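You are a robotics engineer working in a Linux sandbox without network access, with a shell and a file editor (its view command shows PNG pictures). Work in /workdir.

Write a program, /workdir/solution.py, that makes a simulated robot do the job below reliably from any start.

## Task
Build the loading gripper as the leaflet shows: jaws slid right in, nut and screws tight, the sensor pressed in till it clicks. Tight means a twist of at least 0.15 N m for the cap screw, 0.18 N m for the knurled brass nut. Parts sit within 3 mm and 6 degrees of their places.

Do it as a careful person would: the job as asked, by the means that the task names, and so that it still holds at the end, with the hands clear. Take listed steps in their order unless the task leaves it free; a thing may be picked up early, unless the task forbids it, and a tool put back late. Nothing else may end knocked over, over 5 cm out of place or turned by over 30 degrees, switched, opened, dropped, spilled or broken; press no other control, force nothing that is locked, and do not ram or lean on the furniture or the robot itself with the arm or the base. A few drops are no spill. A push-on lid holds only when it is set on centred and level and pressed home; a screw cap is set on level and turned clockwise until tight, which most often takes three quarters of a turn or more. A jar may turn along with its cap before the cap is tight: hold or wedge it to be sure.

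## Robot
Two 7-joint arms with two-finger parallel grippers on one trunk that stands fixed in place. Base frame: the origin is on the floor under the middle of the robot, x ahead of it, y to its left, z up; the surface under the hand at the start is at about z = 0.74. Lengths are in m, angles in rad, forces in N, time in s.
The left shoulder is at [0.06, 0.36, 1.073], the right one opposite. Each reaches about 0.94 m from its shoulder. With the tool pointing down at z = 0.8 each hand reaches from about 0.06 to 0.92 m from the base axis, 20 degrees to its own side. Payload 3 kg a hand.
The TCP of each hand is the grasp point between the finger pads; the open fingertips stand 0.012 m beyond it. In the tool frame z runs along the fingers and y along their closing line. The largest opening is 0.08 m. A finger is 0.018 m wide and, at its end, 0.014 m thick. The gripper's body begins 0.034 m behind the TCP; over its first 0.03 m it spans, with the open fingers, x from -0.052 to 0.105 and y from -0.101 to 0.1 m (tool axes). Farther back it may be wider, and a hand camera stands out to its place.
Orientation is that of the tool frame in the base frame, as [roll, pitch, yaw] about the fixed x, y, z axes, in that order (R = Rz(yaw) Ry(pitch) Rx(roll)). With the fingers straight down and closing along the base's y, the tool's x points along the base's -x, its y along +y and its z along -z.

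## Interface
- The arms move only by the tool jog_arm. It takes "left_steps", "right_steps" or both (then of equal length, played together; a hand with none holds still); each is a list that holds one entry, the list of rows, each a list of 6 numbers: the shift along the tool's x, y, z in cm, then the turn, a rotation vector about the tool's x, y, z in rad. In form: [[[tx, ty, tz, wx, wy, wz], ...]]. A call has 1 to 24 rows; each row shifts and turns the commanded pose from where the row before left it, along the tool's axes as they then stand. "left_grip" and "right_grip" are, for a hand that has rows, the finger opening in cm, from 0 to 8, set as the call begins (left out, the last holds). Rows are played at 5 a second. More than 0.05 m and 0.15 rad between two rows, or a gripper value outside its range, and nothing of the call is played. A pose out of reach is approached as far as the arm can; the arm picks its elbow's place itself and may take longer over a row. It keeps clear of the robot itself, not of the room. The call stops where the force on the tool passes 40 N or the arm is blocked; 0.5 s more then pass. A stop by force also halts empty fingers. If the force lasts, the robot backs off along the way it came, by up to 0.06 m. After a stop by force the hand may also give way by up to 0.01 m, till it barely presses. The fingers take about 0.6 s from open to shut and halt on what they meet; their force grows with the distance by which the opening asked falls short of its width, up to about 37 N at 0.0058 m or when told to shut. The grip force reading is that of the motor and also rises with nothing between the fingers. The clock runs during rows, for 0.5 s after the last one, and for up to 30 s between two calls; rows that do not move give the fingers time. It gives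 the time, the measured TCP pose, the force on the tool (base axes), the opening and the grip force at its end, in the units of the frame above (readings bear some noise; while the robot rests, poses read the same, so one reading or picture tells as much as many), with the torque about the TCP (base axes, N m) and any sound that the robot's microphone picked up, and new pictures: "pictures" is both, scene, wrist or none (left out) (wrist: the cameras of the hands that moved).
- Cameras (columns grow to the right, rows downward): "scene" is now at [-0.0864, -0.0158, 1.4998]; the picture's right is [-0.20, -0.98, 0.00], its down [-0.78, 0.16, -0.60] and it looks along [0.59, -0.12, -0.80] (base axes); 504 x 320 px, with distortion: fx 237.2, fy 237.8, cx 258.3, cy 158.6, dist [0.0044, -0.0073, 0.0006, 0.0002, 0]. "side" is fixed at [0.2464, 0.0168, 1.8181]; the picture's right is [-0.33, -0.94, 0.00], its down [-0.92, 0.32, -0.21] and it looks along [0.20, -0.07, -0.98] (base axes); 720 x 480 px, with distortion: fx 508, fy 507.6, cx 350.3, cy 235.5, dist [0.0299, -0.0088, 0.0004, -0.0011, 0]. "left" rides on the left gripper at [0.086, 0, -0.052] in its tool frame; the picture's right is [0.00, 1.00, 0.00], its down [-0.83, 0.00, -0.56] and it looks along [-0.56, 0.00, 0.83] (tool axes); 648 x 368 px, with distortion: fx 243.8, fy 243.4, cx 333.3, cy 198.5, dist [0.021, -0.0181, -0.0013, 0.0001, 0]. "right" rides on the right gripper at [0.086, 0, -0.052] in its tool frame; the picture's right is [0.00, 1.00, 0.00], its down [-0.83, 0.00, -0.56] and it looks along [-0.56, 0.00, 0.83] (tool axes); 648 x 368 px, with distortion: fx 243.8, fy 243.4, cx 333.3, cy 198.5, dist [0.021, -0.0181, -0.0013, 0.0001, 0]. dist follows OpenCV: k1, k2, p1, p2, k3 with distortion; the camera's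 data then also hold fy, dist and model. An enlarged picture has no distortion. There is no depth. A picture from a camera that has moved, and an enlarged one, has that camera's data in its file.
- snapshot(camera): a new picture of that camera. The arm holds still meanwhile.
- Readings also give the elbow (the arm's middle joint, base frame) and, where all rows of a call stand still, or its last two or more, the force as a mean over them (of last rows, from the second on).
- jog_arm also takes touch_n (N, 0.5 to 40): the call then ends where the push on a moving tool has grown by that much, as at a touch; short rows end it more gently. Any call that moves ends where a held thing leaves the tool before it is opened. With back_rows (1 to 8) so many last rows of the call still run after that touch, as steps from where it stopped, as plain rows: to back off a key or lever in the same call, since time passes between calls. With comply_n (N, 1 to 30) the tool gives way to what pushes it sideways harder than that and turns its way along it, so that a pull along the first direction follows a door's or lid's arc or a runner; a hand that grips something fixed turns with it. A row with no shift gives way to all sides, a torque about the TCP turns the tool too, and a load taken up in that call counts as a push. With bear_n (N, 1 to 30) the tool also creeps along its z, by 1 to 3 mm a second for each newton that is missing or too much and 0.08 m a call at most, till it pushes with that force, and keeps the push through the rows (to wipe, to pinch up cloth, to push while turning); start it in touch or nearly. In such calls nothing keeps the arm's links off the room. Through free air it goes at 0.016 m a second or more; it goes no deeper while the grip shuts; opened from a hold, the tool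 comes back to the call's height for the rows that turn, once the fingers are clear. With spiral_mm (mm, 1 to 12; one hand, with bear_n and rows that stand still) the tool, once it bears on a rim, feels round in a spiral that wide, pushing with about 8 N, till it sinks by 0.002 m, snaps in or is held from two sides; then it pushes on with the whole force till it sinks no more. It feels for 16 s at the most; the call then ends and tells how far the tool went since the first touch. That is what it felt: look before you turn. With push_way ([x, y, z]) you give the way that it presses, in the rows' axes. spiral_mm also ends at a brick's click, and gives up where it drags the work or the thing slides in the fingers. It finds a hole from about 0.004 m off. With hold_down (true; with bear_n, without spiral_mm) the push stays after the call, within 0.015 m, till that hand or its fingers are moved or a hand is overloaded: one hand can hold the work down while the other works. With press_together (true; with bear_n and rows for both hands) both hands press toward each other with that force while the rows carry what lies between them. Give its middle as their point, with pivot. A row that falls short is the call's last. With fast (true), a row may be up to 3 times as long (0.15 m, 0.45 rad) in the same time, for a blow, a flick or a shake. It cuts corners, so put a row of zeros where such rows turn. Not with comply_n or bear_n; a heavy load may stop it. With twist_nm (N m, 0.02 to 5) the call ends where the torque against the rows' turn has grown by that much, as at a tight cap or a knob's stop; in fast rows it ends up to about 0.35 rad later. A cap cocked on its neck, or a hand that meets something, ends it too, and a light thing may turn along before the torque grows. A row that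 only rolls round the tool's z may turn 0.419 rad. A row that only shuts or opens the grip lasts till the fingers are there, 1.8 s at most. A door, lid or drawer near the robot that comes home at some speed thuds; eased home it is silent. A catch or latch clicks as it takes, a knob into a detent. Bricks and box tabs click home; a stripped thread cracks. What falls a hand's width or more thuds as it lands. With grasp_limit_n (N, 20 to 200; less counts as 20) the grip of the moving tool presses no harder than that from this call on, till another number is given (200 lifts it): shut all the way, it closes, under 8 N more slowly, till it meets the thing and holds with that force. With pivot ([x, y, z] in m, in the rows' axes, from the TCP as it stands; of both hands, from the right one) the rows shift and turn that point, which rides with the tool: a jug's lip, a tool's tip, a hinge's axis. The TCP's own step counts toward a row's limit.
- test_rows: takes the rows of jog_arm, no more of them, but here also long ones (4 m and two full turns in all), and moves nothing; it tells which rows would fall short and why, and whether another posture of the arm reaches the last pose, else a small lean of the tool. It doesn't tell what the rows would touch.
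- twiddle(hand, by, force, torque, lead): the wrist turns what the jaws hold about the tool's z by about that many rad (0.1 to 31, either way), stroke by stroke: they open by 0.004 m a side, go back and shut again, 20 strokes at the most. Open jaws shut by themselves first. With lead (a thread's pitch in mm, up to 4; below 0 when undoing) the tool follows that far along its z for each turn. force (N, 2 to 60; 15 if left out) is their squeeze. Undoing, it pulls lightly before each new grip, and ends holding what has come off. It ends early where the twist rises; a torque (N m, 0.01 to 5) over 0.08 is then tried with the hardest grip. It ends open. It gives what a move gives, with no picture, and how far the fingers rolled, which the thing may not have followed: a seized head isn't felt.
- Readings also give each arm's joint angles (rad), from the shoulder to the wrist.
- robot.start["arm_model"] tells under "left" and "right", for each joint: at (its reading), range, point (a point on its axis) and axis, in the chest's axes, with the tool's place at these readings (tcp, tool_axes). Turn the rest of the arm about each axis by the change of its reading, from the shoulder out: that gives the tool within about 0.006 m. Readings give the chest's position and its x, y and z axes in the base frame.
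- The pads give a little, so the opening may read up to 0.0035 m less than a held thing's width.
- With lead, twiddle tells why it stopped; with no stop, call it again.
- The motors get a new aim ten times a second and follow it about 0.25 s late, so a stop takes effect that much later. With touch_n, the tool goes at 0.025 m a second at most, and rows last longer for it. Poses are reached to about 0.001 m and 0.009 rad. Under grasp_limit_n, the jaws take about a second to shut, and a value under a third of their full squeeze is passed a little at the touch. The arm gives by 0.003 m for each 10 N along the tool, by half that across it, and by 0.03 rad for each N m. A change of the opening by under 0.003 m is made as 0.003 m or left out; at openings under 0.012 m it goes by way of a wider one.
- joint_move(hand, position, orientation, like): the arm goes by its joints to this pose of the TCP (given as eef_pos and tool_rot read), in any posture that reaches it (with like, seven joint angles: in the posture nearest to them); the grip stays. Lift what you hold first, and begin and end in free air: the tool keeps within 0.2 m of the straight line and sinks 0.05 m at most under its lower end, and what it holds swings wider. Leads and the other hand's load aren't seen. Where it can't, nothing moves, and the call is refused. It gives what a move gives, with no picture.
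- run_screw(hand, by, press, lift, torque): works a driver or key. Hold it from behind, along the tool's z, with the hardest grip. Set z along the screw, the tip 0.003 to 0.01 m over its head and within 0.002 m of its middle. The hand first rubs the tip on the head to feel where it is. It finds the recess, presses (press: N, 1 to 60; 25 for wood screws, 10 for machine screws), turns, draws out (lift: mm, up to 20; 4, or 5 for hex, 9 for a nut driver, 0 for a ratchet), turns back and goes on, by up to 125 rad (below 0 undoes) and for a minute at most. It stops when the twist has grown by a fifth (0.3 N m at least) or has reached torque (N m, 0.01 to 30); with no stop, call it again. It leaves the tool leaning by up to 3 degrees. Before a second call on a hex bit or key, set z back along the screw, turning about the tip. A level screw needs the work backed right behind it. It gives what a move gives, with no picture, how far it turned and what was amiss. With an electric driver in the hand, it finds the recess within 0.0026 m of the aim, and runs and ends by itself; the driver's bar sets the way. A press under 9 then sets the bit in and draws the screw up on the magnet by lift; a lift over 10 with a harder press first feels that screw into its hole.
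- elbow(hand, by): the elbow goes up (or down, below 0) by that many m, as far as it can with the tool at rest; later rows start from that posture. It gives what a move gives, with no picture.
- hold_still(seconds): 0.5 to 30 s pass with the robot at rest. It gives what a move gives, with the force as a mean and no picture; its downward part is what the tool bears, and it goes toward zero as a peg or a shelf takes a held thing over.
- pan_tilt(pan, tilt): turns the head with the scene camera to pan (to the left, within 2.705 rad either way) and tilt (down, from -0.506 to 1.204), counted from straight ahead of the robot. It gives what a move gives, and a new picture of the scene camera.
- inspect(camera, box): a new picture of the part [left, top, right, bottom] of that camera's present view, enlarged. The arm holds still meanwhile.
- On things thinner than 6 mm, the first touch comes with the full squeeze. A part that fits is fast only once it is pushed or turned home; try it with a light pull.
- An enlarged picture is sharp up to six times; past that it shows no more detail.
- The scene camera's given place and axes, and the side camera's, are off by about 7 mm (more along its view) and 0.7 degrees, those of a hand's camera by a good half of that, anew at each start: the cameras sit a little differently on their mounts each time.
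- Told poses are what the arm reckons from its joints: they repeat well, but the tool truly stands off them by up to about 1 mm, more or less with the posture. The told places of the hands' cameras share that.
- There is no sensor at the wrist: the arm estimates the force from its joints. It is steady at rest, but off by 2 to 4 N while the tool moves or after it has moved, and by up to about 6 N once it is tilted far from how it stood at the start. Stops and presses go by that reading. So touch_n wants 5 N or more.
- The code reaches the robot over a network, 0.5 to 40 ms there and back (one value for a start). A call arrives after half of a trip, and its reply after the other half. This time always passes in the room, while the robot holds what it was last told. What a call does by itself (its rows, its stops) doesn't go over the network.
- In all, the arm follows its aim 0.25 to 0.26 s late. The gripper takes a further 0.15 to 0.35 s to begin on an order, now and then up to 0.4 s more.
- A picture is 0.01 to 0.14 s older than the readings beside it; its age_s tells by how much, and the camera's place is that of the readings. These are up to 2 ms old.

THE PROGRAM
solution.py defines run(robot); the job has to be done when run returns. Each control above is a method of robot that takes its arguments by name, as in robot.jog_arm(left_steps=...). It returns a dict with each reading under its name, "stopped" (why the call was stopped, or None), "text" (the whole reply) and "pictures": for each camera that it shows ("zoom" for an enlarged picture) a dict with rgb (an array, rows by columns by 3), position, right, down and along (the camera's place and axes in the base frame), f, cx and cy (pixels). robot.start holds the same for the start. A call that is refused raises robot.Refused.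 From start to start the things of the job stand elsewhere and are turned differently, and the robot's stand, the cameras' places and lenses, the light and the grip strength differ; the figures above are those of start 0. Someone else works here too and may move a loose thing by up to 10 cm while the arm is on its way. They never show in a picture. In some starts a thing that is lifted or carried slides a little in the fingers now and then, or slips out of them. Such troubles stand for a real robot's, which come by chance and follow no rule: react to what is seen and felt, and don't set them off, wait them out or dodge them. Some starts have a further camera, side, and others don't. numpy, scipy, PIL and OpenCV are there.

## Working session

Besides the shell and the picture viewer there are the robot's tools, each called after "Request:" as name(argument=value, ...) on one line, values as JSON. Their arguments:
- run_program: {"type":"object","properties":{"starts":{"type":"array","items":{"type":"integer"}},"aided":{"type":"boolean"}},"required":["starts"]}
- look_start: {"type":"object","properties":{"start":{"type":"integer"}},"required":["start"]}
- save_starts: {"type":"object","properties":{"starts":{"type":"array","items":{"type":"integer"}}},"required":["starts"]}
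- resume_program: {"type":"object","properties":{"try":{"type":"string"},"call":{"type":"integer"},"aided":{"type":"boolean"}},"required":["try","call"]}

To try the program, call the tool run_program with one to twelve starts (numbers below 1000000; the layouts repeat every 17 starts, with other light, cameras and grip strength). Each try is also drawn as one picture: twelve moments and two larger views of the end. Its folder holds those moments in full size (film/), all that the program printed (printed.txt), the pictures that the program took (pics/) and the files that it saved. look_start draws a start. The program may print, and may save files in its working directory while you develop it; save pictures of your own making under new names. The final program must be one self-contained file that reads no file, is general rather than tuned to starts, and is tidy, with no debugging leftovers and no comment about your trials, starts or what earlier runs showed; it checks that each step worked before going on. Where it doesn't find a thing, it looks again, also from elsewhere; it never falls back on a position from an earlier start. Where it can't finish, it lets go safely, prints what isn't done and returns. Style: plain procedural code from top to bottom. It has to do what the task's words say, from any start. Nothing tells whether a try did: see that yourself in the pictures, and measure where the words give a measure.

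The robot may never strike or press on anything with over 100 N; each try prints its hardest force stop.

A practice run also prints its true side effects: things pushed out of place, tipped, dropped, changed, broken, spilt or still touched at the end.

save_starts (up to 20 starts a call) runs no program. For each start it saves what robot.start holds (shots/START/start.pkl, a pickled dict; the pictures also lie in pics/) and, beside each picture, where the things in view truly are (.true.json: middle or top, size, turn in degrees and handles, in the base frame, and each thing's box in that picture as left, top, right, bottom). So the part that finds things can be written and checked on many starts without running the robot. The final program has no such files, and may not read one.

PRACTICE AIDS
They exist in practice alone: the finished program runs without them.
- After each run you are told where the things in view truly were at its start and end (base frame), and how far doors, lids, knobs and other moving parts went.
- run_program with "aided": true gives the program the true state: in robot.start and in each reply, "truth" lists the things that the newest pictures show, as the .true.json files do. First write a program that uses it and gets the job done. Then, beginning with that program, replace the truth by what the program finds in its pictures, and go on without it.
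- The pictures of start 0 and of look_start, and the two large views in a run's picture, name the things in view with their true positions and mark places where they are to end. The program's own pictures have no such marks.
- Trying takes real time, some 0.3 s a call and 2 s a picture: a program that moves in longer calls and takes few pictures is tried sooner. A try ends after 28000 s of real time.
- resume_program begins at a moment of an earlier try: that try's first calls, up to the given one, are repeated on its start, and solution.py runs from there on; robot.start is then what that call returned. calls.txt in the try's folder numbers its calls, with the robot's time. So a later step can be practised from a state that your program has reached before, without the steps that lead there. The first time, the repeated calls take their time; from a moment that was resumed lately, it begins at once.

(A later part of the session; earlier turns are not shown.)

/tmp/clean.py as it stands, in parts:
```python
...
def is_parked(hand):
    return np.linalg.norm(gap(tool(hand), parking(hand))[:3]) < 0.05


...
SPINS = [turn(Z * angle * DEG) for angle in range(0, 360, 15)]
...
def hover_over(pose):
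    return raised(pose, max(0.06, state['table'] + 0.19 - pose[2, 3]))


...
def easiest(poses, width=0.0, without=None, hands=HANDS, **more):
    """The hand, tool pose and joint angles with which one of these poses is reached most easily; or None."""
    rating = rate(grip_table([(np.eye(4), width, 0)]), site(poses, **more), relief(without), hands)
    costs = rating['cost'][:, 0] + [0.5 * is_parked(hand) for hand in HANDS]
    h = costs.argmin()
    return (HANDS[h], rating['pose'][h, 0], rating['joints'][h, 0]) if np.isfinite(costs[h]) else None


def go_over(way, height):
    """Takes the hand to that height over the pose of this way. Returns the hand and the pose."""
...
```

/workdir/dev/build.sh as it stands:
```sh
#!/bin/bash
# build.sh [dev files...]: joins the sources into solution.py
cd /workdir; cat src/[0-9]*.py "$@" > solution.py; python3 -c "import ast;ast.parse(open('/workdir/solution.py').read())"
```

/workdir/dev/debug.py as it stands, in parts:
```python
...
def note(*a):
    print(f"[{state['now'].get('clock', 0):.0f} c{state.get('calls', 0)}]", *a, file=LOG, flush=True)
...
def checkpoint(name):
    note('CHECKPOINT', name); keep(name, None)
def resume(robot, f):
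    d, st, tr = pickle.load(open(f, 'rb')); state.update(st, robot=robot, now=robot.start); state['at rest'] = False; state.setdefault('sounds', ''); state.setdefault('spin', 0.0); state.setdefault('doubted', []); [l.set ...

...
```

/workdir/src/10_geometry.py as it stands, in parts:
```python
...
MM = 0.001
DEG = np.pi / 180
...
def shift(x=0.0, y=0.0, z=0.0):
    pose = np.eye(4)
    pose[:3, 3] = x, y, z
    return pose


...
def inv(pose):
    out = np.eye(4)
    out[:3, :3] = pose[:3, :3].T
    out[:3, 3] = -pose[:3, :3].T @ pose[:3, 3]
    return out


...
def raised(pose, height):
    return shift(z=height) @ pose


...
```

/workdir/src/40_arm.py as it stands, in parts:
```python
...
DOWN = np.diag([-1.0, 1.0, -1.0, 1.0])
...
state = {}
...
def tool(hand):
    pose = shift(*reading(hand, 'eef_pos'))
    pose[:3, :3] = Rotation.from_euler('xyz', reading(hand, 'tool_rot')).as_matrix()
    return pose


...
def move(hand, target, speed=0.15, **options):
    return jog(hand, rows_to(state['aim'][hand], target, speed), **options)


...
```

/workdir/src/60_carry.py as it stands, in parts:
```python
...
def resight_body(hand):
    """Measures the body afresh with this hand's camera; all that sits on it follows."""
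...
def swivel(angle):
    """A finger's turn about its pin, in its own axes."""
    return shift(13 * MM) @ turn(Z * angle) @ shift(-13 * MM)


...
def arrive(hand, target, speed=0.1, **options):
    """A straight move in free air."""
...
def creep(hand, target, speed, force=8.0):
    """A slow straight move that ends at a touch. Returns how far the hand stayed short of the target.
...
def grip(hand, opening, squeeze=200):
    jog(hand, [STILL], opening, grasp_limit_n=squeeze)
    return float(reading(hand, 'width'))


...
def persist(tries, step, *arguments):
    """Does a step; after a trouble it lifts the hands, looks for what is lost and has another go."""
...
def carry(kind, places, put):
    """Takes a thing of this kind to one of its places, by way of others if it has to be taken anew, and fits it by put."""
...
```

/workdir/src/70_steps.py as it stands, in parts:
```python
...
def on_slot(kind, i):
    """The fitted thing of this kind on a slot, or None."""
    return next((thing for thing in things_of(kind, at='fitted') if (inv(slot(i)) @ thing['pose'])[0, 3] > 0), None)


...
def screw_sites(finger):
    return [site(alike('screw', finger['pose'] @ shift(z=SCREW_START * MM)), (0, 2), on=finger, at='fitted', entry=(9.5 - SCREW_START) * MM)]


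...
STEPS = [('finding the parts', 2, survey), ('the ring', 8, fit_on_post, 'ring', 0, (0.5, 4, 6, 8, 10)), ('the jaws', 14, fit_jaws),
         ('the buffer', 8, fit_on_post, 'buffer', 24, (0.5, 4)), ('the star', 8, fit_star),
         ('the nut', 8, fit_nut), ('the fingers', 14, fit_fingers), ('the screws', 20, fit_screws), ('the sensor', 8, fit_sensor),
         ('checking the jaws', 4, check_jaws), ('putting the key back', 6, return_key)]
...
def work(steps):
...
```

```bash
cd /workdir && kill $(cat /tmp/watch.pid) 2>/dev/null; for s in 68 64 74 75; do echo == $s; grep CHECKPOINT runs/052_start$s/log.txt | tr '\n' ';'; echo; grep TROUBLE runs/052_start$s/log.txt; done; cat src/40_arm.py | head -220
```

```text
== 68
[61 c48] CHECKPOINT finding the parts;[123 c76] CHECKPOINT the ring;[159 c106] CHECKPOINT jaw0;[214 c150] CHECKPOINT jaw1;[254 c182] CHECKPOINT jaw2;[254 c182] CHECKPOINT the jaws;[287 c210] CHECKPOINT the buffer;[324 c242] CHECKPOINT the star;[362 c271] CHECKPOINT nut on;[538 c298] CHECKPOINT the nut;[570 c327] CHECKPOINT finger0;[599 c355] CHECKPOINT finger1;[628 c384] CHECKPOINT finger2;[628 c384] CHECKPOINT the fingers;[669 c415] CHECKPOINT screw0;[772 c468] CHECKPOINT screw1;[807 c498] CHECKPOINT screw2;[952 c606] CHECKPOINT tight0;[1168 c742] CHECKPOINT tight1;[1386 c877] CHECKPOINT tight2;[1386 c877] CHECKPOINT the screws;[1440 c922] CHECKPOINT sensor in;[1457 c933] CHECKPOINT the sensor;[1473 c948] CHECKPOINT checking the jaws;[1503 c975] CHECKPOINT putting the key back;
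[191 c130] TROUBLE the jaw sticks in its slot 
[911 c572] TROUBLE the key has slid in the fingers 
[1094 c692] TROUBLE the key has slid in the fingers 
[1313 c829] TROUBLE the key has slid in the fingers 
== 64
[64 c48] CHECKPOINT finding the parts;[125 c76] CHECKPOINT the ring;[158 c106] CHECKPOINT jaw0;[194 c137] CHECKPOINT jaw1;[230 c167] CHECKPOINT jaw2;[230 c167] CHECKPOINT the jaws;[261 c195] CHECKPOINT the buffer;[294 c226] CHECKPOINT the star;[329 c254] CHECKPOINT nut on;[506 c281] CHECKPOINT the nut;[536 c309] CHECKPOINT finger0;[566 c338] CHECKPOINT finger1;[593 c365] CHECKPOINT finger2;[593 c365] CHECKPOINT the fingers;[688 c419] CHECKPOINT screw0;[788 c470] CHECKPOINT screw1;[870 c522] CHECKPOINT screw2;[997 c616] CHECKPOINT tight0;[1108 c694] CHECKPOINT tight1;[1222 c777] CHECKPOINT tight2;[1222 c777] CHECKPOINT the screws;[1276 c821] CHECKPOINT sensor in;[1289 c831] CHECKPOINT the sensor;[1304 c845] CHECKPOINT checking the jaws;[1334 c872] CHECKPOINT putting the key back;
== 74
[63 c48] CHECKPOINT finding the parts;[147 c90] CHECKPOINT the ring;[186 c122] CHECKPOINT jaw0;[240 c166] CHECKPOINT jaw1;[357 c220] CHECKPOINT jaw2;[357 c220] CHECKPOINT the jaws;[389 c248] CHECKPOINT the buffer;[424 c280] CHECKPOINT the star;[460 c308] CHECKPOINT nut on;[634 c335] CHECKPOINT the nut;[667 c364] CHECKPOINT finger0;[696 c393] CHECKPOINT finger1;[864 c480] CHECKPOINT finger2;[864 c480] CHECKPOINT the fingers;[959 c534] CHECKPOINT screw0;[994 c563] CHECKPOINT screw1;[1076 c613] CHECKPOINT screw2;[1217 c709] CHECKPOINT tight0;[1413 c834] CHECKPOINT tight1;[1628 c967] CHECKPOINT tight2;[1628 c967] CHECKPOINT the screws;[1725 c1034] CHECKPOINT sensor in;[1738 c1044] CHECKPOINT the sensor;[1751 c1057] CHECKPOINT checking the jaws;[1787 c1085] CHECKPOINT putting the key back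;
[101 c56] TROUBLE the ring is not where it was 
[217 c146] TROUBLE the jaw sticks in its slot 
[716 c406] TROUBLE the finger slipped out of the right hand 
[748 c424] TROUBLE the finger slipped out of the right hand 
[1532 c906] TROUBLE the key has slid in the fingers 
== 75
[65 c48] CHECKPOINT finding the parts;[144 c90] CHECKPOINT the ring;[179 c120] CHECKPOINT jaw0;[216 c151] CHECKPOINT jaw1;[298 c203] CHECKPOINT jaw2;[298 c203] CHECKPOINT the jaws;[329 c231] CHECKPOINT the buffer;[362 c262] CHECKPOINT the star;[401 c291] CHECKPOINT nut on;[578 c318] CHECKPOINT the nut;[610 c347] CHECKPOINT finger0;[638 c375] CHECKPOINT finger1;[707 c426] CHECKPOINT finger2;[707 c426] CHECKPOINT the fingers;[742 c455] CHECKPOINT screw0;[831 c506] CHECKPOINT screw1;[917 c558] CHECKPOINT screw2;[1048 c652] CHECKPOINT tight0;[1161 c730] CHECKPOINT tight1;[1279 c815] CHECKPOINT tight2;[1279 c815] CHECKPOINT the screws;[1381 c880] CHECKPOINT sensor in;[1395 c890] CHECKPOINT the sensor;[1408 c902] CHECKPOINT checking the jaws;[1443 c930] CHECKPOINT putting the key back;
[102 c56] TROUBLE the ring is not where it was 


# ---------------------------------------------------------------- the arms

HANDS = ('left', 'right')
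SIDE = {'left': 1, 'right': -1}
DOWN = np.diag([-1.0, 1.0, -1.0, 1.0])
STILL = [0.0] * 6
state = {}


class Trouble(Exception):
    """A step went wrong in a way that another go may mend."""


class Refusal(Trouble):
    """The robot did not take an order, and nothing has moved."""


class Slip(Trouble):
    """A held thing has left the fingers."""


def call(name, **arguments):
    """Every order to the robot goes through here, so that a thing that leaves the fingers is noticed at once."""
    try:
        reply = getattr(state['robot'], name)(**arguments)
    except state['robot'].Refused as refusal:
        raise Refusal(f'the robot refused {name}: {refusal}')
    if 'left_eef_pos' in reply:
        state['now'] = reply
    state['sounds'] += ''.join(line for line in reply['text'].splitlines() if line.startswith('heard'))
    state['at rest'] = name in ('inspect', 'hold_still')
    for hand in [hand for hand in state['held'] if reading(hand, 'width') < 2.5 * MM]:
        thing, hold = state['held'].pop(hand)
        thing['pose'] = tool(hand) @ hold
        forget(thing)
        raise Slip(f'the {thing["kind"]} slipped out of the {hand} hand')
    return reply


def reading(hand, name):
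    return np.array(state['now'][f'{hand}_{name}'])


def tool(hand):
    pose = shift(*reading(hand, 'eef_pos'))
    pose[:3, :3] = Rotation.from_euler('xyz', reading(hand, 'tool_rot')).as_matrix()
    return pose


def chain(hand, joints):
    """Tool poses, joint axes and joint places for rows of joint angles."""
    model = state['start']['arm_model'][hand]
    frame = np.tile(np.array(state['start']['chest axes']).T, (len(joints), 1, 1))
    origin = np.tile(state['start']['chest position'], (len(joints), 1))
    axes, places = [], []
    for axis, point, angle in zip(unit(np.array(model['axis'])), np.array(model['point']), (joints - model['at']).T):
        axes.append(frame @ axis)
        places.append(frame @ point + origin)
        skew = np.cross(np.eye(3), axis)
        frame = frame @ (np.eye(3) + np.sin(angle)[:, None, None] * skew + (1 - np.cos(angle))[:, None, None] * (skew @ skew))
        origin = places[-1] - frame @ point
    poses = np.tile(np.eye(4), (len(joints), 1, 1))
    poses[:, :3, :3] = frame @ np.array(model['tool_axes']).T
    poses[:, :3, 3] = frame @ model['tcp'] + origin
    return poses, np.stack(axes, 1), np.stack(places, 1)


def joint_range(hand):
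    low, high = np.array(state['start']['arm_model'][hand]['range']).T
    low[3] = 0.62  # short of the stretched elbow
    return low, high


def postures(hand, poses, seeds=None, rounds=36):
    """Elbow-up joint angles for the poses, and how far each stays from the joints' ends (below 0: out of reach)."""
    low, high = joint_range(hand)
    if seeds is None:
        shoulder = chain(hand, np.zeros((1, 7)))[2][0, 0]
        wrist = poses[:, :3, 3] - 0.2 * poses[:, :3, 2] - shoulder
        bearing = np.arctan2(wrist[:, 1], wrist[:, 0])
        upright = Rotation.from_rotvec(unit(np.cross(poses[:, :3, 2], -Z))
                                       * np.arccos(np.clip(-poses[:, 2, 2], -1, 1))[:, None]).apply(poses[:, :3, 1])
        roll = SIDE[hand] * (np.arctan2(-upright[:, 0], upright[:, 1]) - bearing)
        seeds = np.tile([0, 0.3, 0, 1.9, 0, 0.95, 0], (len(poses), 1))
        seeds[:, 0] = -SIDE[hand] * bearing
        seeds[:, 6] = wrap(roll - (low[6] + high[6]) / 2) + (low[6] + high[6]) / 2
    joints = np.clip(seeds, low, high)
    for i in range(rounds):
        now, axes, places = chain(hand, joints)
        spin = Rotation.from_matrix(poses[:, :3, :3] @ now[:, :3, :3].transpose(0, 2, 1)).as_rotvec()
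        miss = np.c_[poses[:, :3, 3] - now[:, :3, 3], 0.3 * spin]
        slopes = np.concatenate([np.cross(axes, now[:, None, :3, 3] - places), 0.3 * axes], 2)
        inverse = slopes @ np.linalg.inv(slopes.transpose(0, 2, 1) @ slopes + 1e-4 * np.eye(6))
        wish = np.maximum(low + 0.5 - joints, 0) - np.maximum(joints - high + 0.5, 0) - joints * [0, 0, 0.2, 0, 0.04, 0, 0]
        wish = wish[..., None] * (i < rounds - 7)
        step = (inverse @ (miss[..., None] - slopes.transpose(0, 2, 1) @ wish) + wish)[..., 0]
        joints = np.clip(joints + step / np.maximum(1, np.abs(step).max(1, keepdims=True) / 0.35), low, high)
    margin = np.minimum(joints - low, high - joints).min(1)
    return joints, np.where(np.linalg.norm(miss, axis=1) < 1 * MM, margin, -1.0)


def jog(hand, rows, opening=None, **options):
    """Plays rows of (shift in m, turn in rad) until one is stopped, and keeps track of the commanded pose."""
    if opening is not None:
        options[f'{hand}_grip'] = float(np.clip(opening * 100, 0, 8))
    pivot = shift(*options.get('pivot', ()))
    for row in rows:
        state['aim'][hand] = state['aim'][hand] @ pivot @ nudge(row) @ inv(pivot)
    rows = (np.array(rows, float) * [100, 100, 100, 1, 1, 1]).tolist()
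    for i in range(0, len(rows), 24):
        reply = call('jog_arm', **{f'{hand}_steps': [rows[i:i + 24]]}, **options)
        cut = reply['stopped'] or 'out of reach' in reply['text']
        if cut or 'bear_n' in options:
            state['aim'][hand] = tool(hand)
        if cut:
            break
    return reply


def rows_to(start, target, speed):
    """Rows along a straight line at about this speed (m/s)."""
    six = gap(start, target)
    n = max(1, int(np.ceil(max(np.linalg.norm(six[:3]) / min(speed / 5, 0.048), np.linalg.norm(six[3:]) / 0.14))))
    return [np.r_[turn(-six[3:] * i / n)[:3, :3] @ six[:3], six[3:]] / n for i in range(n)]


def move(hand, target, speed=0.15, **options):
    return jog(hand, rows_to(state['aim'][hand], target, speed), **options)


def rolls(angle, step, axis=Z):
    """Rows that turn the tool about an axis of its own."""
    n = max(1, int(np.ceil(abs(angle) / (step if axis is Z else min(step, 0.14)))))
    return [np.r_[0, 0, 0, axis * angle / n]] * n


def joint_move(hand, pose, joints, splits=2):
    """Goes to the pose by the joints; a way that the robot finds too wide is taken in halves."""
    angles = Rotation.from_matrix(pose[:3, :3]).as_euler('xyz')
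    try:
        reply = call('joint_move', hand=hand, position=pose[:3, 3].tolist(), orientation=angles.tolist(), like=joints.tolist())
    except Refusal:
        note('REFUSED', reading(hand, 'joint angles'), joints, tool(hand)[:3, 3], pose[:3, 3])
        if not splits:
            raise
        halfway = (reading(hand, 'joint angles') + joints) / 2
        joint_move(hand, chain(hand, halfway[None])[0][0], halfway, splits - 1)
        return joint_move(hand, pose, joints, splits - 1)
    if np.linalg.norm(gap(tool(hand), pose)[:3]) > 10 * MM:
        raise Trouble(f'a move fell short: {reply["stopped"]}')
    state['aim'][hand] = pose


# ---------------------------------------------------------------- the hand cameras

def hand_camera(hand, pose=None):
    """The unenlarged view from this tool pose, without a picture."""
    picture = state['start']['pictures'][hand]
    return {'camera': (tool(hand) if pose is None else pose) @ state['mount'][hand], 'f': picture['f'],
            'centre': np.array([picture['cx'], picture['cy']]), 'size': np.array(picture['rgb'].shape[1::-1])}


def photograph(hand, box):
    if not state['at rest']:
        call('hold_still', seconds=0.5)  # pictures are older than the readings, so the arm has to have settled
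    picture = call('inspect', camera=hand, box=[int(round(edge)) for edge in box])['pictures']['zoom']
    view = make_view(picture)
    view.update(hand=hand, tool=tool(hand), opening=float(reading(hand, 'width')), camera=tool(hand) @ state['mount'][hand])
    return view


def zoom_on(hand, points, margin):
    """An enlarged picture that holds these points with a margin (m) round them."""
    whole = hand_camera(hand)
    pixels = project(whole, points)
    pad = margin * whole['f'] / np.linalg.norm(np.mean(points, 0) - whole['camera'][:3, 3])
    low = np.clip(pixels.min(0) - pad, 0, whole['size'])
    high = np.clip(pixels.max(0) + pad, 0, whole['size'])
    half = whole['size'] / 2 * np.clip(((high - low) / whole['size']).max(), 1 / 6, 1)
    middle = np.clip((low + high) / 2, half, whole['size'] - half)
    return photograph(hand, np.r_[middle - half, middle + half])


def begin(robot):
    state.update(robot=robot, start=robot.start, now=robot.start, table=0.74, things=[], lost=[], doubted=[],
                 mount={}, aim={}, held={}, wood={}, sounds='', spin=0.0)
    for hand in HANDS:
        state['aim'][hand] = tool(hand)
        state['mount'][hand] = inv(tool(hand)) @ make_view(robot.start['pictures'][hand])['camera']
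```

```bash
cd /workdir && cat src/25_parts.py; cat src/55_plan.py
```

```text
CHUCK_FLOOR = 56.3 * MM
HOLDER_OUT = 101.5 * MM


def chuck_shape():
    """The round body; z = 0 is the floor of its slots, x runs out along one of them."""
    shape = new_shape(2.0)
    add_round(shape, [(76, -8.4), (76, -1.6), (75.2, -0.8)], 'slate', rims=[0, 1])
    add_round(shape, [(64, -56), (64, -8.8)], 'slate', rims=[])
    add_round(shape, [(7, -0.8), (7, 48.7), (6, 49.7)], 'steel', rims=[1])
    add_round(shape, [(4, 49.7), (4, 61.3), (3, 62.3)], 'steel', rims=[2])
    for k in range(3):
        for half, inner, z0, z1 in ((13.7, 20.5, -0.8, 6.25), (9.6, 17.3, 6.25, 13.3)):
            a = np.arcsin(half / 63.9)
            arc = [(63.9 * np.cos(t), 63.9 * np.sin(t)) for t in np.linspace(a, 120 * DEG - a, 25)]
            outline = spun([(inner, half)] + arc + spun([(inner, -half)], 120 * DEG), k * 120 * DEG)
            add_solid(shape, level(outline[::2], z0) + level(outline[::2], z1)
                      + level([outline[1], outline[-2]], z0) + level([outline[1], outline[-2]], z1), 'slate')
            add_path(shape, level(outline, z0))
            if z0 > 0:
                add_path(shape, level(outline, z1))
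            for corner in outline[:2] + outline[-2:]:
                add_line(shape, corner + (z0,), corner + (z1,))
    return finish(shape)


def holder_shape():
    """The sensor's socket; x points away from the body."""
    shape = new_shape()
    add_round(shape, [(11, 0), (11, 56.9), (10.2, 57.7)], 'slate', rims=[1])
    add_circle(shape, 7.6, 57.7)
    add_circle(shape, 6.3, 56.4)
    return finish(shape)


def plate_shape():
    """The base plate with the socket's arm, in the socket's axes."""
    shape = new_shape(3.0)
    outline = [(x - 101.5, y) for x, y in spun([(69, 69), (-69, 69), (-69, -69), (69, -69)], -120 * DEG)]
    add_prism(shape, level(outline, 0), level(outline, 10), 'slate')
    add_box(shape, (-40, 0), (-7, 7), (0, 17), 'slate')
    return finish(shape)


def sleeve_shape(radius, height, colour):
    shape = new_shape()
    add_round(shape, [(radius - 1.2, 0), (radius, 1.2), (radius, height - 1.2), (radius - 1.2, height)], colour)
    for z, into in ((0, 1.2), (height, -1.2)):
        add_circle(shape, 8.55, z)
        add_circle(shape, 7.35, z + into)
    shape['solids'] = []
    for k in range(10):
        add_solid(shape, [(r * np.cos(a), r * np.sin(a), z) for a in (2 * k + np.array([-0.3, 1, 2.3])) * 18 * DEG
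                          for r, z in ((7.9, 1.2), (9.1, 0), (radius - 1.2, 0), (radius, 1.2), (radius, height - 1.2),
                                       (radius - 1.2, height), (9.1, height), (7.9, height - 1.2))
                          if r > 10 or abs(a - (2 * k + 1) * 18 * DEG) > 0.1], colour)
    return finish(shape)


def nut_shape():
    shape = new_shape()
    add_round(shape, [(12.5, 0), (13.3, 1), (13.3, 11), (12.5, 12)], 'brass', rims=[0, 3])
    add_circle(shape, 4.85, 0)
    add_circle(shape, 4.85, 12)
    return finish(shape)


def star_shape():
    shape = new_shape()
    add_round(shape, [(11.5, 0), (12, 0.45), (12, 12.45), (11.4, 13.05)], 'steel', rims=[1, 2, 3])
    for radius, z in ((7.35, 0.45), (7.35, 12.55), (7.8, 13.05)):
        add_circle(shape, radius, z)
    for k in range(3):
        outline = spun([(9, 5.5), (43.7, 4.3), (45.7, 0), (43.7, -4.3), (9, -5.5)], k * 120 * DEG)
        add_prism(shape, level(outline, 0.45), level(outline, 3.95), 'steel')
    return finish(shape)


def jaw_shape():
    """x runs from the nose to the end with the pin."""
    shape = new_shape()
    for half, nose, z0, z1 in ((12.8, 11.3, 0, 6.1), (9.05, 7, 6.1, 27)):
        outline = [(26, half), (-22, half), (-26, nose), (-26, -nose), (-22, -half), (26, -half)]
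        add_prism(shape, level(outline, z0), level(outline, z1), 'steel')
    add_circle(shape, 4, 27, x=6, step=0.5)
    add_round(shape, [(3, 27), (3, 32.7), (1.7, 34)], 'steel', x=19)
    return finish(shape)


def finger_shape():
    """The origin lies under the screw hole, x runs from the upright to the pin hole."""
    shape = new_shape()
    outline = [(20, 0), (20, 9.5), (-16.9, 9.5), (-16.9, 39.6), (-20.9, 50), (-26, 50), (-26, 0)]
    for y in (-11, 11):
        add_path(shape, [(x, y, z) for x, z in outline])
    for x, z in outline:
        add_line(shape, (x, -11, z), (x, 11, z))
    add_box(shape, (-26, 20), (-11, 11), (0, 9.5), 'red')
    add_solid(shape, [(x, y, z) for x, z in outline[3:] + [(-16.9, 0)] for y in (-11, 11)], 'red')
    pad = [(-26, 9.1), (-27.4, 9.1), (-27.4, -9.1), (-26, -9.1)]
    add_prism(shape, level(pad, 34.3), level(pad, 49.3), 'steel')
    for z in (0, 9.5):
        add_circle(shape, 4.45, z, step=0.6)
        add_circle(shape, 3.3, z, x=13, step=0.6)
    return finish(shape)


def screw_shape():
    shape = new_shape(0.5)
    add_round(shape, [(2.7, 0), (3.9, 1.3), (3.9, 17)], 'black', rims=[0])
    add_round(shape, [(6.5, 17), (6.5, 25)], 'black')
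    return finish(shape)


def sensor_shape():
    shape = new_shape(0.7)
    add_round(shape, [(4.6, 0), (6, 1.4), (6, 20)], 'steel', rims=[0, 1])
    add_round(shape, [(9, 20), (9.5, 20.5), (9.5, 24.5), (9, 25)], 'steel')
    add_round(shape, [(8, 25), (8, 44), (6, 46)], 'green')
    return finish(shape)


RACK_TOP = 28
SCREW_HOLES = (-65, -25, 15)
SENSOR_HOLE = 62


def rack_shape():
    shape = new_shape(2.0)
    outline = [(85, 20), (-85, 20), (-85, -20), (85, -20)]
    add_prism(shape, level(outline, 0), level(outline, RACK_TOP), 'wood')
    for x in SCREW_HOLES:
        add_circle(shape, 4.26, RACK_TOP, x=x, step=0.6)
    add_circle(shape, 6.5, RACK_TOP, x=SENSOR_HOLE, step=0.6)
    return finish(shape)


KEY_SEAT = 6


def add_key(shape, tip):
    outline = [(3.4 * np.sin(a), 3.4 * np.cos(a)) for a in np.arange(6) * 60 * DEG]
    add_prism(shape, level(outline, tip), level(outline, tip + 85.6), 'black')
    cores = np.array([(x, y, tip + z) for x in (-31.2, 31.2) for y in (-4.3, 4.3) for z in (90.2, 100.6)])
    for i, a in enumerate(cores):
        for b in cores[:i]:
            if np.sum(a != b) == 1:
                add_cone(shape, a, b, 4.6, 4.6)
    ball = 4.71 * unit(np.array([(x, y, z) for x in (-1, 0, 1) for y in (-1, 0, 1) for z in (-1, 0, 1)], float))
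    add_solid(shape, (cores[:, None] + ball).reshape(-1, 3), 'orange')


def key_shape():
    """The hex key; the origin is its tip, x runs along its handle."""
    shape = new_shape(0.8)
    add_key(shape, 0)
    return finish(shape)


def stand_shape(with_key):
    shape = new_shape(1.5)
    outline = [(24.8, 24.8), (-24.8, 24.8), (-24.8, -24.8), (24.8, -24.8)]
    add_prism(shape, level(outline, 0), level(outline, 40), 'steel')
    add_circle(shape, 4.26, 40, step=0.6)
    if with_key:
        add_key(shape, KEY_SEAT)
    return finish(shape)


def leaflet_shape():
    """The origin is the middle of its lower edge, x points behind it."""
    shape = new_shape(5.0)
    add_solid(shape, [(x, y, z) for x, z in ((0, 0), (134, 266), (193, 0)) for y in (-210, 210)], 'paper')
    add_path(shape, [(134, -210, 266), (0, -210, 0), (0, 210, 0), (134, 210, 266)], closed=False)
    return finish(shape)


SHAPES = {'chuck': chuck_shape(), 'holder': holder_shape(), 'plate': plate_shape(), 'rack': rack_shape(),
          'key': key_shape(), 'stand': stand_shape(False), 'stand with key': stand_shape(True),
          'leaflet': leaflet_shape(), 'ring': sleeve_shape(16, 24, 'bronze'),
          'buffer': sleeve_shape(13, 14, 'blue'), 'nut': nut_shape(), 'star': star_shape(), 'jaw': jaw_shape(),
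          'finger': finger_shape(), 'screw': screw_shape(), 'sensor': sensor_shape()}


# ---------------------------------------------------------------- choosing hand and grip

# Ways to hold each kind: a point on it (mm), the closing line, the width there (mm), the angles (degrees) about that line
# at which the hand may come (above 0: camera uppermost), the places on the pads (x, z in mm) for that point, and a cost.
LEANS, ALL_ROUND = (0, -15, 15, -30, 30, -45, 45), range(-180, 180, 15)
DEEP, TIP = [(0, 4), (0, 7)], [(0, 7), (-4.5, 7.5), (4.5, 7.5)]
HOLDS = {'ring': [((0, 0, 17), Y, 32, LEANS, DEEP, 0), ((0, 0, 12), Y, 32, range(-60, 61, 15), DEEP, 0.5)],
         'buffer': [((0, 0, 7.5), Y, 26, range(-60, 61, 15), [(0, 5.5)] + TIP, 0)],
         'nut': [((0, 0, 6.5), Y, 26.6, range(-60, 61, 15), TIP, 0)],
         'star': [((0, 0, 9.5), Y, 24, (0,), [(0, 8)], 0), ((0, 0, 10), Y, 24, LEANS[1:5], [(-4, 9), (4, 9)], 1.5),
                  ((30, 0, 2.5), Y, 9.6, ALL_ROUND, [(0, 10), (-7, 10), (7, 10)], 2)],
         'jaw': [((0, 0, 22), Y, 18.1, LEANS, [(0, 6)] + TIP[1:], 0), ((12, 0, 22), Y, 18.1, LEANS, [(0, 6)] + TIP[1:], 0.4),
                 ((-12, 0, 22), Y, 18.1, LEANS[:1], [(0, 6)], 0.8), ((0, 0, 15), X, 52, ALL_ROUND, TIP, 1)],
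         'finger': [((-21.5, 0, 36), Y, 22, range(-75, 76, 15), DEEP[:1], 0), ((4, 0, 5.5), Y, 22, LEANS, TIP, 0.5),
                    ((-21.5, 0, 18), Y, 22, ALL_ROUND, TIP, 1), ((-3, 0, 5), X, 46, ALL_ROUND, TIP, 1)],
         'screw': [((0, 0, 21), Y, 13, np.arange(-180, 180, 7.5), [(0, 9), (-3, 9), (3, 9), (-5, 9), (5, 9)], 0),
                   ((0, 0, 12.8), (-0.164, 0, 0.986), 26.2, LEANS[:5], [(0, 8.7), (-5, 9.5), (5, 9.5)], 1)],
         'sensor': [((0, 0, 37), Y, 16, np.arange(-112.5, 113, 7.5), [(0, 3)] + TIP, 0),
                    ((0, 0, 23), Z, 46, LEANS[:5], [(0, 7), (-5, 8), (5, 8)], 1.5)],
         'key': [((0, 0, 95.4), Y, 17.8, (0, -12, -24), [(0, 3)], 0), ((0, 0, 95.4), X, 71.6, (0, 15, 30, 75), [(0, 5.5), (0, 8)], 3)]}
PLAY = 5 * MM  # between each open finger and the thing
SPINS = [turn(Z * angle * DEG) for angle in range(0, 360, 15)]


def grip_table(grips):
    return dict(zip(('pose', 'width', 'cost'), map(np.array, zip(*grips))))


def make_grips(kind):
    """Tool poses in the thing's axes that leave the thing itself clear of the hand."""
    grips, shape = [], SHAPES[kind]
    cloud = np.vstack([shape['edges'][:, :3], shape['corners']])
    for point, line, width, angles, spots, cost in HOLDS[kind]:
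        line = unit(np.array(line, float))
        square = -Z if abs(line[2]) < 0.5 else np.cross(line, Y)
        boxes = np.array(finger_boxes((width + 0.7) * MM, width * MM + 2 * PLAY) + HAND_BOXES) * MM
        for angle in angles:
            for closing in (line, -line):
                axes, coming = shift(*np.array(point) * MM), apply(turn(closing * angle * DEG), square)
                axes[:3, :3] = np.c_[np.cross(closing, coming), closing, coming]
                for x, z in spots:
                    pose = axes @ shift(-x * MM, 0, -z * MM)
                    local = apply(inv(pose), cloud)[:, None]
                    if not ((local > boxes[..., 0]) & (local < boxes[..., 1])).all(2).any():
                        grips.append((pose, width * MM, cost + 0.05 * abs(x) + 0.03 * z))
    return grip_table(grips)


GRIPS = {kind: make_grips(kind) for kind in HOLDS}


def rough_grip(pose, cloud):
    """Centres the fingers on the points of a thing between them. Returns the tool pose, the width and a cost, or None."""
    x, y, z = apply(inv(pose), cloud).T
    share = np.mean((np.abs(x) < 8 * MM) & (z > -6 * MM) & (z < 11 * MM))
    if share < 0.035:
        return None
    between = (np.abs(x) < 11 * MM) & (z < 14 * MM)
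    low, high = y[between].min(), y[between].max()
    behind, palm = np.c_[x, y - (low + high) / 2, z][z < -29 * MM, None], np.array(HAND_BOXES) * MM
    if high - low > 0.066 or ((behind > palm[..., 0] - 3 * MM) & (behind < palm[..., 1] + 3 * MM)).all(2).any():
        return None
    touched = between & (y < low + 1 * MM), between & (y > high - 1 * MM)
    wedge = abs(sum(x[side].mean() for side in touched))  # it would be squeezed out
    shallow = max(z[side].min() for side in touched)  # a finger would ride over it
    askew = high - low - np.ptp(y[between][np.argsort(np.abs(x[between] - x[between].mean()))[:between.sum() // 3]])  # it would spin
    cost = 0.5 / share ** 0.5 + 60 * abs(x.mean()) + 40 * (high - low) + 150 * askew + 500 * (max(0, wedge - 8 * MM) + max(0, shallow - 6 * MM))
    return pose @ shift(y=(low + high) / 2), np.ceil((high - low) / (2 * MM)) * 2 * MM, cost


def rough_grips(thing):
    """Ways to pinch whatever part of a thing is at hand: good enough to take it out of a tight place."""
    shape, grips = SHAPES[thing['kind']], []
    cloud = apply(thing['pose'], np.vstack([shape['cloud'], shape['edges'][::4, :3]]))
    for tilt in np.arange(-30, 61, 10) * DEG:
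        lowest = state['table'] + 12 * MM * np.cos(tilt) + 9 * MM * abs(np.sin(tilt))
        for height in np.arange(lowest + 1.5 * MM, cloud[:, 2].max() + 9 * MM, 4 * MM):
            for yaw in np.arange(0, 360, 10) * DEG:
                axes, leaning = shift(*cloud.mean(0)[:2], height) @ turn(Z * yaw), turn(Y * tilt) @ DOWN
                grips += [rough_grip(axes @ shift(along * MM) @ leaning, cloud) for along in range(-20, 21, 5)]
    return grip_table([(inv(thing['pose']) @ pose, width, cost) for pose, width, cost in filter(None, grips)])


def alike(kind, pose):
    """All the poses in which the thing looks and works the same."""
    period = KINDS[kind][2]
    if period:
        return [pose @ turn(Z * angle * DEG) for angle in range(0, 360, period)]
    if abs(pose[2, 2]) < 0.9:
        pose = pose @ turn(Z * np.arctan2(pose[2, 1], pose[2, 0]))
    flipped = [pose @ shift(z=2 * SHAPES[kind]['middle'][2]) @ turn(X * np.pi)] if kind in ('ring', 'buffer', 'nut') else []
    return [one @ spin for one in [pose] + flipped for spin in SPINS]


def site(poses, lifts=(0,), **more):
    """A place where a thing is taken or left.

    lifts: heights over it (mm) at which the thing may be let go; sweep: other poses, relative to the thing's, that the hand
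    passes there; tilt: how far the hand may lean; centred: whether the thing's axis has to be the tool's; on: the thing that takes it;
    entry: how far it goes into or over that; above: from how much higher the two are measured; at: what it then counts as;
    cost: how much other places are preferred."""
    return {'poses': np.array(poses), 'lifts': lifts, 'sweep': [np.eye(4)], 'tilt': 77 * DEG, 'centred': False, 'above': 0.045, 'cost': 0, **more}


def crowding(poses, widths, reliefs):
    """A cost for how near the hand comes to other things in each pose; endless where it would touch."""
    if len(poses) > 300:  # in portions, to spare memory
        return np.concatenate([crowding(poses[i:i + 300], widths[i:i + 300], reliefs) for i in range(0, len(poses), 300)])
    costs = np.zeros(len(poses))
    for width in set(widths):
        rows = np.flatnonzero(widths == width)
        fingers = headroom(reliefs, carried(poses[rows], box_points(finger_boxes(width, width + 2 * PLAY), 3))) > 0.45 * MM
        costs[rows] = np.array([np.inf, 2, 0.8, 0.25, 0])[fingers.sum(1)]
    rows = np.flatnonzero(np.isfinite(costs))
    palm = headroom(reliefs[1:], carried(poses[rows], PALM_POINTS))
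    costs[rows] += np.where(palm[:, 0] < 0.5 * MM, np.inf, np.clip(1 - palm[:, 1] / (8 * MM), 0, 2) + 0.4 * (palm[:, 2] < 8 * MM))
    return costs


def hover_over(pose):
    return raised(pose, max(0.06, state['table'] + 0.19 - pose[2, 3]))


def rate(grips, place, reliefs, hands=HANDS):
    """For each hand and grip: the cost of holding the thing at that place, the thing's pose then, and the joint angles."""
    count, tools = len(grips['pose']), place['poses'][:, None] @ grips['pose']
    fit = (tools[..., 2, 2] < -np.cos(place['tilt'])) & (np.abs(tools[..., 2, 1]) < 0.2)
    if 'entry' in place:  # the camera has to see where the thing is to go
        under = -Z * (place['entry'] + place['above']) - grips['pose'][:, :3, 3]
        fit &= np.sum(under * grips['pose'][:, :3, 0], axis=1) < state['mount']['left'][0, 3]
    if place['centred']:
        aside = np.linalg.norm(np.cross(grips['pose'][:, :3, 3], grips['pose'][:, :3, 2]), axis=1)
        fit &= (grips['pose'][:, 2, 2] < -np.cos(3 * DEG)) & (aside < 2.5 * MM)
    ways, rows = np.nonzero(fit)
    poses, costs = place['poses'][ways], np.full(len(rows), np.inf)
    for lift in place['lifts']:
        todo = np.flatnonzero(~np.isfinite(costs))
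        poses[todo] = raised(place['poses'][ways[todo]], lift * MM)
        costs[todo] = 0.08 * lift + np.max([crowding(poses[todo] @ step @ grips['pose'][rows[todo]], grips['width'][rows[todo]],
                                                     reliefs) for step in place['sweep']], axis=0)
    tilts = np.arccos(np.clip(-tools[ways, rows, 2, 2], -1, 1))
    costs += place['cost'] + grips['cost'][rows] / 2 + 0.5 * tilts + 1.1 * tilts ** 2
    best = {'cost': np.full((2, count), np.inf), 'pose': np.zeros((2, count, 4, 4)), 'joints': np.zeros((2, count, 7)), 'site': place}
    for h, hand in enumerate(HANDS):
        free = np.flatnonzero(np.isfinite(costs))
        if hand not in hands or not len(free):
            continue
        held = grips['pose'][rows[free]]
        joints, margin = postures(hand, poses[free] @ held)
        margin = np.minimum(margin, postures(hand, np.array([*map(hover_over, poses[free] @ held)]), joints, 14)[1])
        swept = joints
        for step in place['sweep'][1:]:
            swept, left = postures(hand, poses[free] @ step @ held, swept, 16)
            margin = np.minimum(margin, left)
        margin[headroom(reliefs[-1:], arm_points(hand, joints))[:, 0] < 0] = -1
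        margin[np.linalg.norm((poses[free] - parking(HANDS[1 - h]))[:, :2, 3], axis=1) < 0.26] = -1
        total = np.where(margin < 0.06, np.inf, costs[free] + 3 * np.maximum(0.45 - margin, 0) + 0.08 * np.abs(joints[:, 6] + 0.8))
        for i in np.argsort(-total):
            best['cost'][h, rows[free[i]]], best['pose'][h, rows[free[i]]] = total[i], poses[free[i]]
            best['joints'][h, rows[free[i]]] = joints[i]
    return best


def stand_sites(spins=SPINS[:1]):
    look_again(needed='stand')
    if not things_of('stand'):
        raise Trouble('the key\'s stand is nowhere to be seen')
    pose = placed(state['key at first'], apply(pose_of('stand'), Z * KEY_SEAT * MM))
    return [site([pose @ spin for spin in spins], (0.5,), on=things_of('stand')[0], at='stand', entry=(40 - KEY_SEAT) * MM)]


def upright_sites(thing):
    """The free holes in which the thing can be stood up, to be taken anew."""
    if thing['kind'] == 'key':
        return stand_sites(SPINS) if things_of('stand') and thing['at'] != 'stand' else []
    if thing['kind'] not in ('screw', 'sensor') or thing['at'] == 'rack':
        return []
    return [site(alike(thing['kind'], seat), (0.5, 4, 7, 9, 11), on=rack, at='rack', entry=(RACK_TOP * MM + state['table'] - seat[2, 3]))
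            for rack in things_of('rack') for seat in rack_seats(thing['kind'], rack['pose'])
            if all(np.linalg.norm((other['pose'] - seat)[:2, 3]) > 10 * MM for other in things_of('screw', 'sensor', at='rack'))]


def open_spot(hand, aim, radius):
    """A place on the table before the body, near the aim, with room for a thing of that radius and for a hand round it."""
    heights = relief()[0] * MM / 10
    low, tall = (cv2.distanceTransform(np.uint8(heights <= height), cv2.DIST_L2, 3) * MM for height in (0, 35 * MM))
    grid = np.stack(np.meshgrid(np.arange(-0.19, 0.03, 0.01), np.arange(-0.32, 0.33, 0.01)), -1).reshape(-1, 2) + pose_of('chuck')[:2, 3]
    grid = grid[grid[:, 1] * SIDE[hand] > -0.15]
    cells = tuple(np.int32((grid - RELIEF_CORNER) / MM).T)
    low, tall = low[cells] - radius, tall[cells] - radius
    room = 5 * np.minimum(low, 0.015) + np.minimum(low, 0.05) + 0.5 * np.minimum(tall, 0.11)
    return grid[np.argmax(room - 0.15 * np.linalg.norm(grid - aim, axis=1))]


def laying_down(kind, grips):
    """For each grip the best of the leaning hands for laying the thing on its usual face: a cost, the lean, the tool's height."""
    leans = np.array([turn(Y * tilt * DEG) @ DOWN for tilt in range(-45, 76, 5)])
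    downs = -leans[:, 2, :3] @ grips[:, :3, :3].transpose(0, 2, 1)
    faces = [apply(turn(rotvec(pose)), unit(np.array(FACES[kind][0], float))) for pose in alike(kind, np.eye(4))]
    amiss = np.arccos(np.clip([(down @ np.transpose(faces)).max(1) for down in downs], -1, 1))
    thing = np.array([(down @ SHAPES[kind]['corners'].T).max(1) for down in downs]) - np.sum(downs * grips[:, None, :3, 3], axis=2)
    hand = (-leans[:, 2, :3] @ np.vstack([PALM_POINTS + (0, 0, 4 * MM), box_points(finger_boxes(0, 0), 99)]).T).max(1) + 1 * MM
    costs = 5 * amiss + 60 * np.maximum(hand - thing, 0)
    return costs.min(1), leans[costs.argmin(1)], hand[costs.argmin(1)]


def leg_to(rating, grips, h, g):
    return {'hand': HANDS[h], 'grip': grips['pose'][g], 'width': grips['width'][g], 'site': rating['site'],
            'to': rating['pose'][h, g], 'to joints': rating['joints'][h, g]}


def leg_from(rating, thing, h, g):
    return {'thing': thing, 'from': rating['pose'][h, g], 'from joints': rating['joints'][h, g]}


def first_cost(thing, grips, reliefs):
    """The rating of the grips where the thing lies; a hand at rest and a grip that has been tried cost more."""
    start = rate(grips, site(alike(thing['kind'], thing['pose']) if grips is GRIPS[thing['kind']] else [thing['pose']]), reliefs)
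    start['cost'] += [[0.3 * is_parked(hand)] for hand in HANDS]
    for hand, tried in thing.get('tried', []):
        start['cost'][HANDS.index(hand)] += 1.5 * (np.linalg.norm((grips['pose'] - tried)[:, :3, :3], axis=(1, 2)) < 0.5)
    return start


def plan(thing, goals, holes):
    """The first leg of the cheapest way to a goal, directly or by way of one of these holes; or None."""
    grips, reliefs = GRIPS[thing['kind']], relief(thing)
    start = first_cost(thing, grips, reliefs)
    if not np.isfinite(start['cost'].min()) or len(thing.get('tried', [])) > 3:
        return None
    ends = [rate(grips, place, reliefs) for place in goals + holes]
    togo = [0.0] * len(goals) + [3 + min(np.min(hole['cost'] + end['cost']) for end in ends[:len(goals)]) for hole in ends[len(goals):]]
    totals = np.array([start['cost'] + end['cost'] + rest for end, rest in zip(ends, togo)])
    i, h, g = np.unravel_index(totals.argmin(), totals.shape)
    if np.isfinite(totals.min()):
        return {**leg_to(ends[i], grips, h, g), **leg_from(start, thing, h, g), 'cost': totals.min()}


def choose_leg(kind, goals):
    """The first leg for whichever loose thing of this kind is the easiest to bring to a goal, or None."""
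    for enough in (6, np.inf):
        legs = [plan(thing, goals, upright_sites(thing) if enough > 6 else []) for thing in unfitted(kind)]
        leg = min(filter(None, legs), key=lambda leg: leg['cost'], default=None)
        if leg and leg['cost'] < enough:
            note('plan', kind, leg['hand'], 'to', leg['site']['at'], round(leg['cost'], 2), middle_of(leg['thing']),
                 'tilts', [round(np.arccos(min(1, -(leg[e] @ leg['grip'])[2, 2])) / DEG) for e in ('from', 'to')], 'grip', leg['grip'][:3, 3] / MM)
            return leg


def clearing_leg(kind):
    """How to pinch a thing of this kind that lies too badly for a proper grip, or else a part that is in its way."""
    wanted = [middle_of(thing) for thing in things_of(kind) if thing['at'] in ('table', 'rack')]
    parts = [(np.linalg.norm(middle_of(thing) - point), thing) for thing in things_of(*GRIPS, at='table') + things_of(kind, at='rack') for point in wanted]
    for apart, thing in sorted(parts, key=lambda pair: pair[0]):
        if apart < 0.12:
            grips = rough_grips(thing)
            start = first_cost(thing, grips, relief(thing))
            costs = start['cost'] + laying_down(thing['kind'], grips['pose'])[0]
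            h, g = np.unravel_index(costs.argmin(), costs.shape)
            if np.isfinite(costs.min()):
                note('clearing', thing['kind'], HANDS[h], round(start['cost'][h, g], 2), round(costs.min(), 2), middle_of(thing), grips['width'][g],
                     round(np.arccos(min(1, -(thing['pose'] @ grips['pose'][g])[2, 2])) / DEG), np.isfinite(start['cost']).sum())
                return {**leg_to(start, grips, h, g), **leg_from(start, thing, h, g), 'rough': True}
    raise Trouble(f'no hand can take a {kind} to its place')


def onward_leg(hand, goals):
    """The leg for a thing as it sits in the hand: to a goal, else to a hole from which it can be taken anew; or None."""
    thing, hold = state['held'][hand]
    grips, reliefs = grip_table([(inv(hold), reading(hand, 'width') + 0.5 * MM, 0)]), relief()
    for places in (goals, upright_sites(thing)):
        best = min((rate(grips, place, reliefs, [hand]) for place in places), key=lambda rating: rating['cost'].min(), default=None)
        if best and np.isfinite(best['cost'].min()):
            note('onward', thing['kind'], hand, 'to', best['site']['at'], round(best['cost'].min(), 2))
            return leg_to(best, grips, HANDS.index(hand), 0)


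def easiest(poses, width=0.0, without=None, hands=HANDS, **more):
    """The hand, tool pose and joint angles with which one of these poses is reached most easily; or None."""
    rating = rate(grip_table([(np.eye(4), width, 0)]), site(poses, **more), relief(without), hands)
    costs = rating['cost'][:, 0] + [0.5 * is_parked(hand) for hand in HANDS]
    h = costs.argmin()
    return (HANDS[h], rating['pose'][h, 0], rating['joints'][h, 0]) if np.isfinite(costs[h]) else None


def go_over(way, height):
    """Takes the hand to that height over the pose of this way. Returns the hand and the pose."""
    if not way:
        raise Trouble('no hand can get there')
    hand, pose, joints = way
    travel(hand, raised(pose, height), joints)
    return hand, pose
```

```bash
cd /workdir && cat > dev/e53.py <<'EOF'
def truth_of(name):
    s = state['robot'].snapshot(camera='left' if not is_parked('left') else 'right')
    return [(t['centre'], t.get('turn')) for t in s.get('truth', []) if name in t['name']]
def run(robot):
    resume(robot, '/workdir/runs/052_start64/the_fingers.pkl'); state['calls'] = 365
    for i, angle in enumerate((12, -9, 5)):
        finger = on_slot('finger', i)
        poses = [finger['pose'] @ shift(-21.5 * MM, 0, 47 * MM) @ spin @ DOWN for spin in SPINS[::12]]
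        hand, pose = go_over(easiest(poses, 22 * MM, finger), 0.05)
        resight_body(hand)
        arrive(hand, raised(pose, 0.02), 0.05, opening=0.034)
        creep(hand, pose, 0.01)
        grip(hand, 0, 20)
        old = finger['pose']
        for part in (0.33, 0.66, 1):
            move(hand, old @ swivel(part * angle * DEG) @ inv(old) @ pose, 0.005)
        grip(hand, 0.034)
        move(hand, hover_over(tool(hand)), 0.05, opening=0.06)
        note('swivelled', truth_of('finger'))
    checkpoint('swivelled')
    for i in range(3):
        persist(6, lambda: on_slot('screw', i) or carry('screw', lambda: screw_sites(on_slot('finger', i)), lower))
        note('screw in', truth_of('finger'), truth_of('screw'))
    checkpoint('screws in')
    work(STEPS[7:])
    persist(3, leave)
EOF
dev/build.sh dev/debug.py dev/e53.py
```

```text
(no output)
```

Request:
resume_program(try="052_start64", call=365, aided=true)

```text
start 64: the program ran to its end; ended at 1517 s after 628 calls; force stops 0; side effects: none; picture: runs/053_start64/film.png
truly, at the start (base frame, m): base jaw middle [0.545, 0.159, 0.757], turned 64.0 degrees; gripper finger middle [0.513, -0.091, 0.765], turned -157.0 degrees; base jaw middle [0.49, 0.188, 0.757], turned 93.0 degrees; gripper finger middle [0.765, 0.38, 0.765], turned -27.0 degrees; base jaw middle [0.444, 0.401, 0.757], turned -90.0 degrees; gripper finger middle [0.675, 0.287, 0.765], turned -157.0 degrees; bronze ring middle [0.361, 0.117, 0.752], turned -122.0 degrees; blue buffer middle [0.458, 0.049, 0.747], turned 100.0 degrees; pusher star middle [0.372, -0.095, 0.747], turned 147.0 degrees; cap screw middle [0.591, -0.093, 0.745], turned -169.0 degrees; cap screw middle [0.655, -0.195, 0.745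], turned -133.0 degrees; cap screw middle [0.425, -0.243, 0.745], turned 151.0 degrees; knurled brass nut middle [0.416, -0.194, 0.746], turned 44.0 degrees; green sensor middle [0.499, -0.398, 0.749], turned 74.0 degrees; cross-handled hex key middle [0.67, -0.096, 0.798], turned -54.0 degrees; screw rack middle [0.51, -0.24, 0.754], turned -90.0 degrees
truly, at the end (base frame, m): base jaw middle [0.518, 0.03, 0.813], turned 179.0 degrees; gripper finger middle [0.58, -0.008, 0.848], turned -56.0 degrees; base jaw middle [0.581, 0.066, 0.813], turned 59.0 degrees; gripper finger middle [0.516, 0.028, 0.848], turned 172.0 degrees; base jaw middle [0.581, -0.006, 0.813], turned -61.0 degrees; gripper finger middle [0.583, 0.068, 0.848], turned 64.0 degrees; bronze ring middle [0.56, 0.03, 0.808], turned -141.0 degrees; blue buffer middle [0.56, 0.03, 0.827], turned -164.0 degrees; pusher star middle [0.555, 0.022, 0.84], turned 149.0 degrees; cap screw middle [0.584, -0.011, 0.828], turned 163.0 degrees; cap screw middle [0.512, 0.03, 0.828], turned 77.0 degrees; cap screw middle [0.584, 0.071, 0.828], turned 47.0 degrees; knurled brass nut middle [0.56, 0.03, 0.853], turned 83.0 degrees; green sensor middle [0.509, 0.118, 0.801], turned 146.0 degrees; plated sleeve middle [0.425, -0.66, 0.769], turned -16.0 degrees; plated sleeve middle [0.497, -0.66, 0.769], turned 95.0 degrees
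Trouble: the screw has slid in the fingers.
The loading gripper is built.
```

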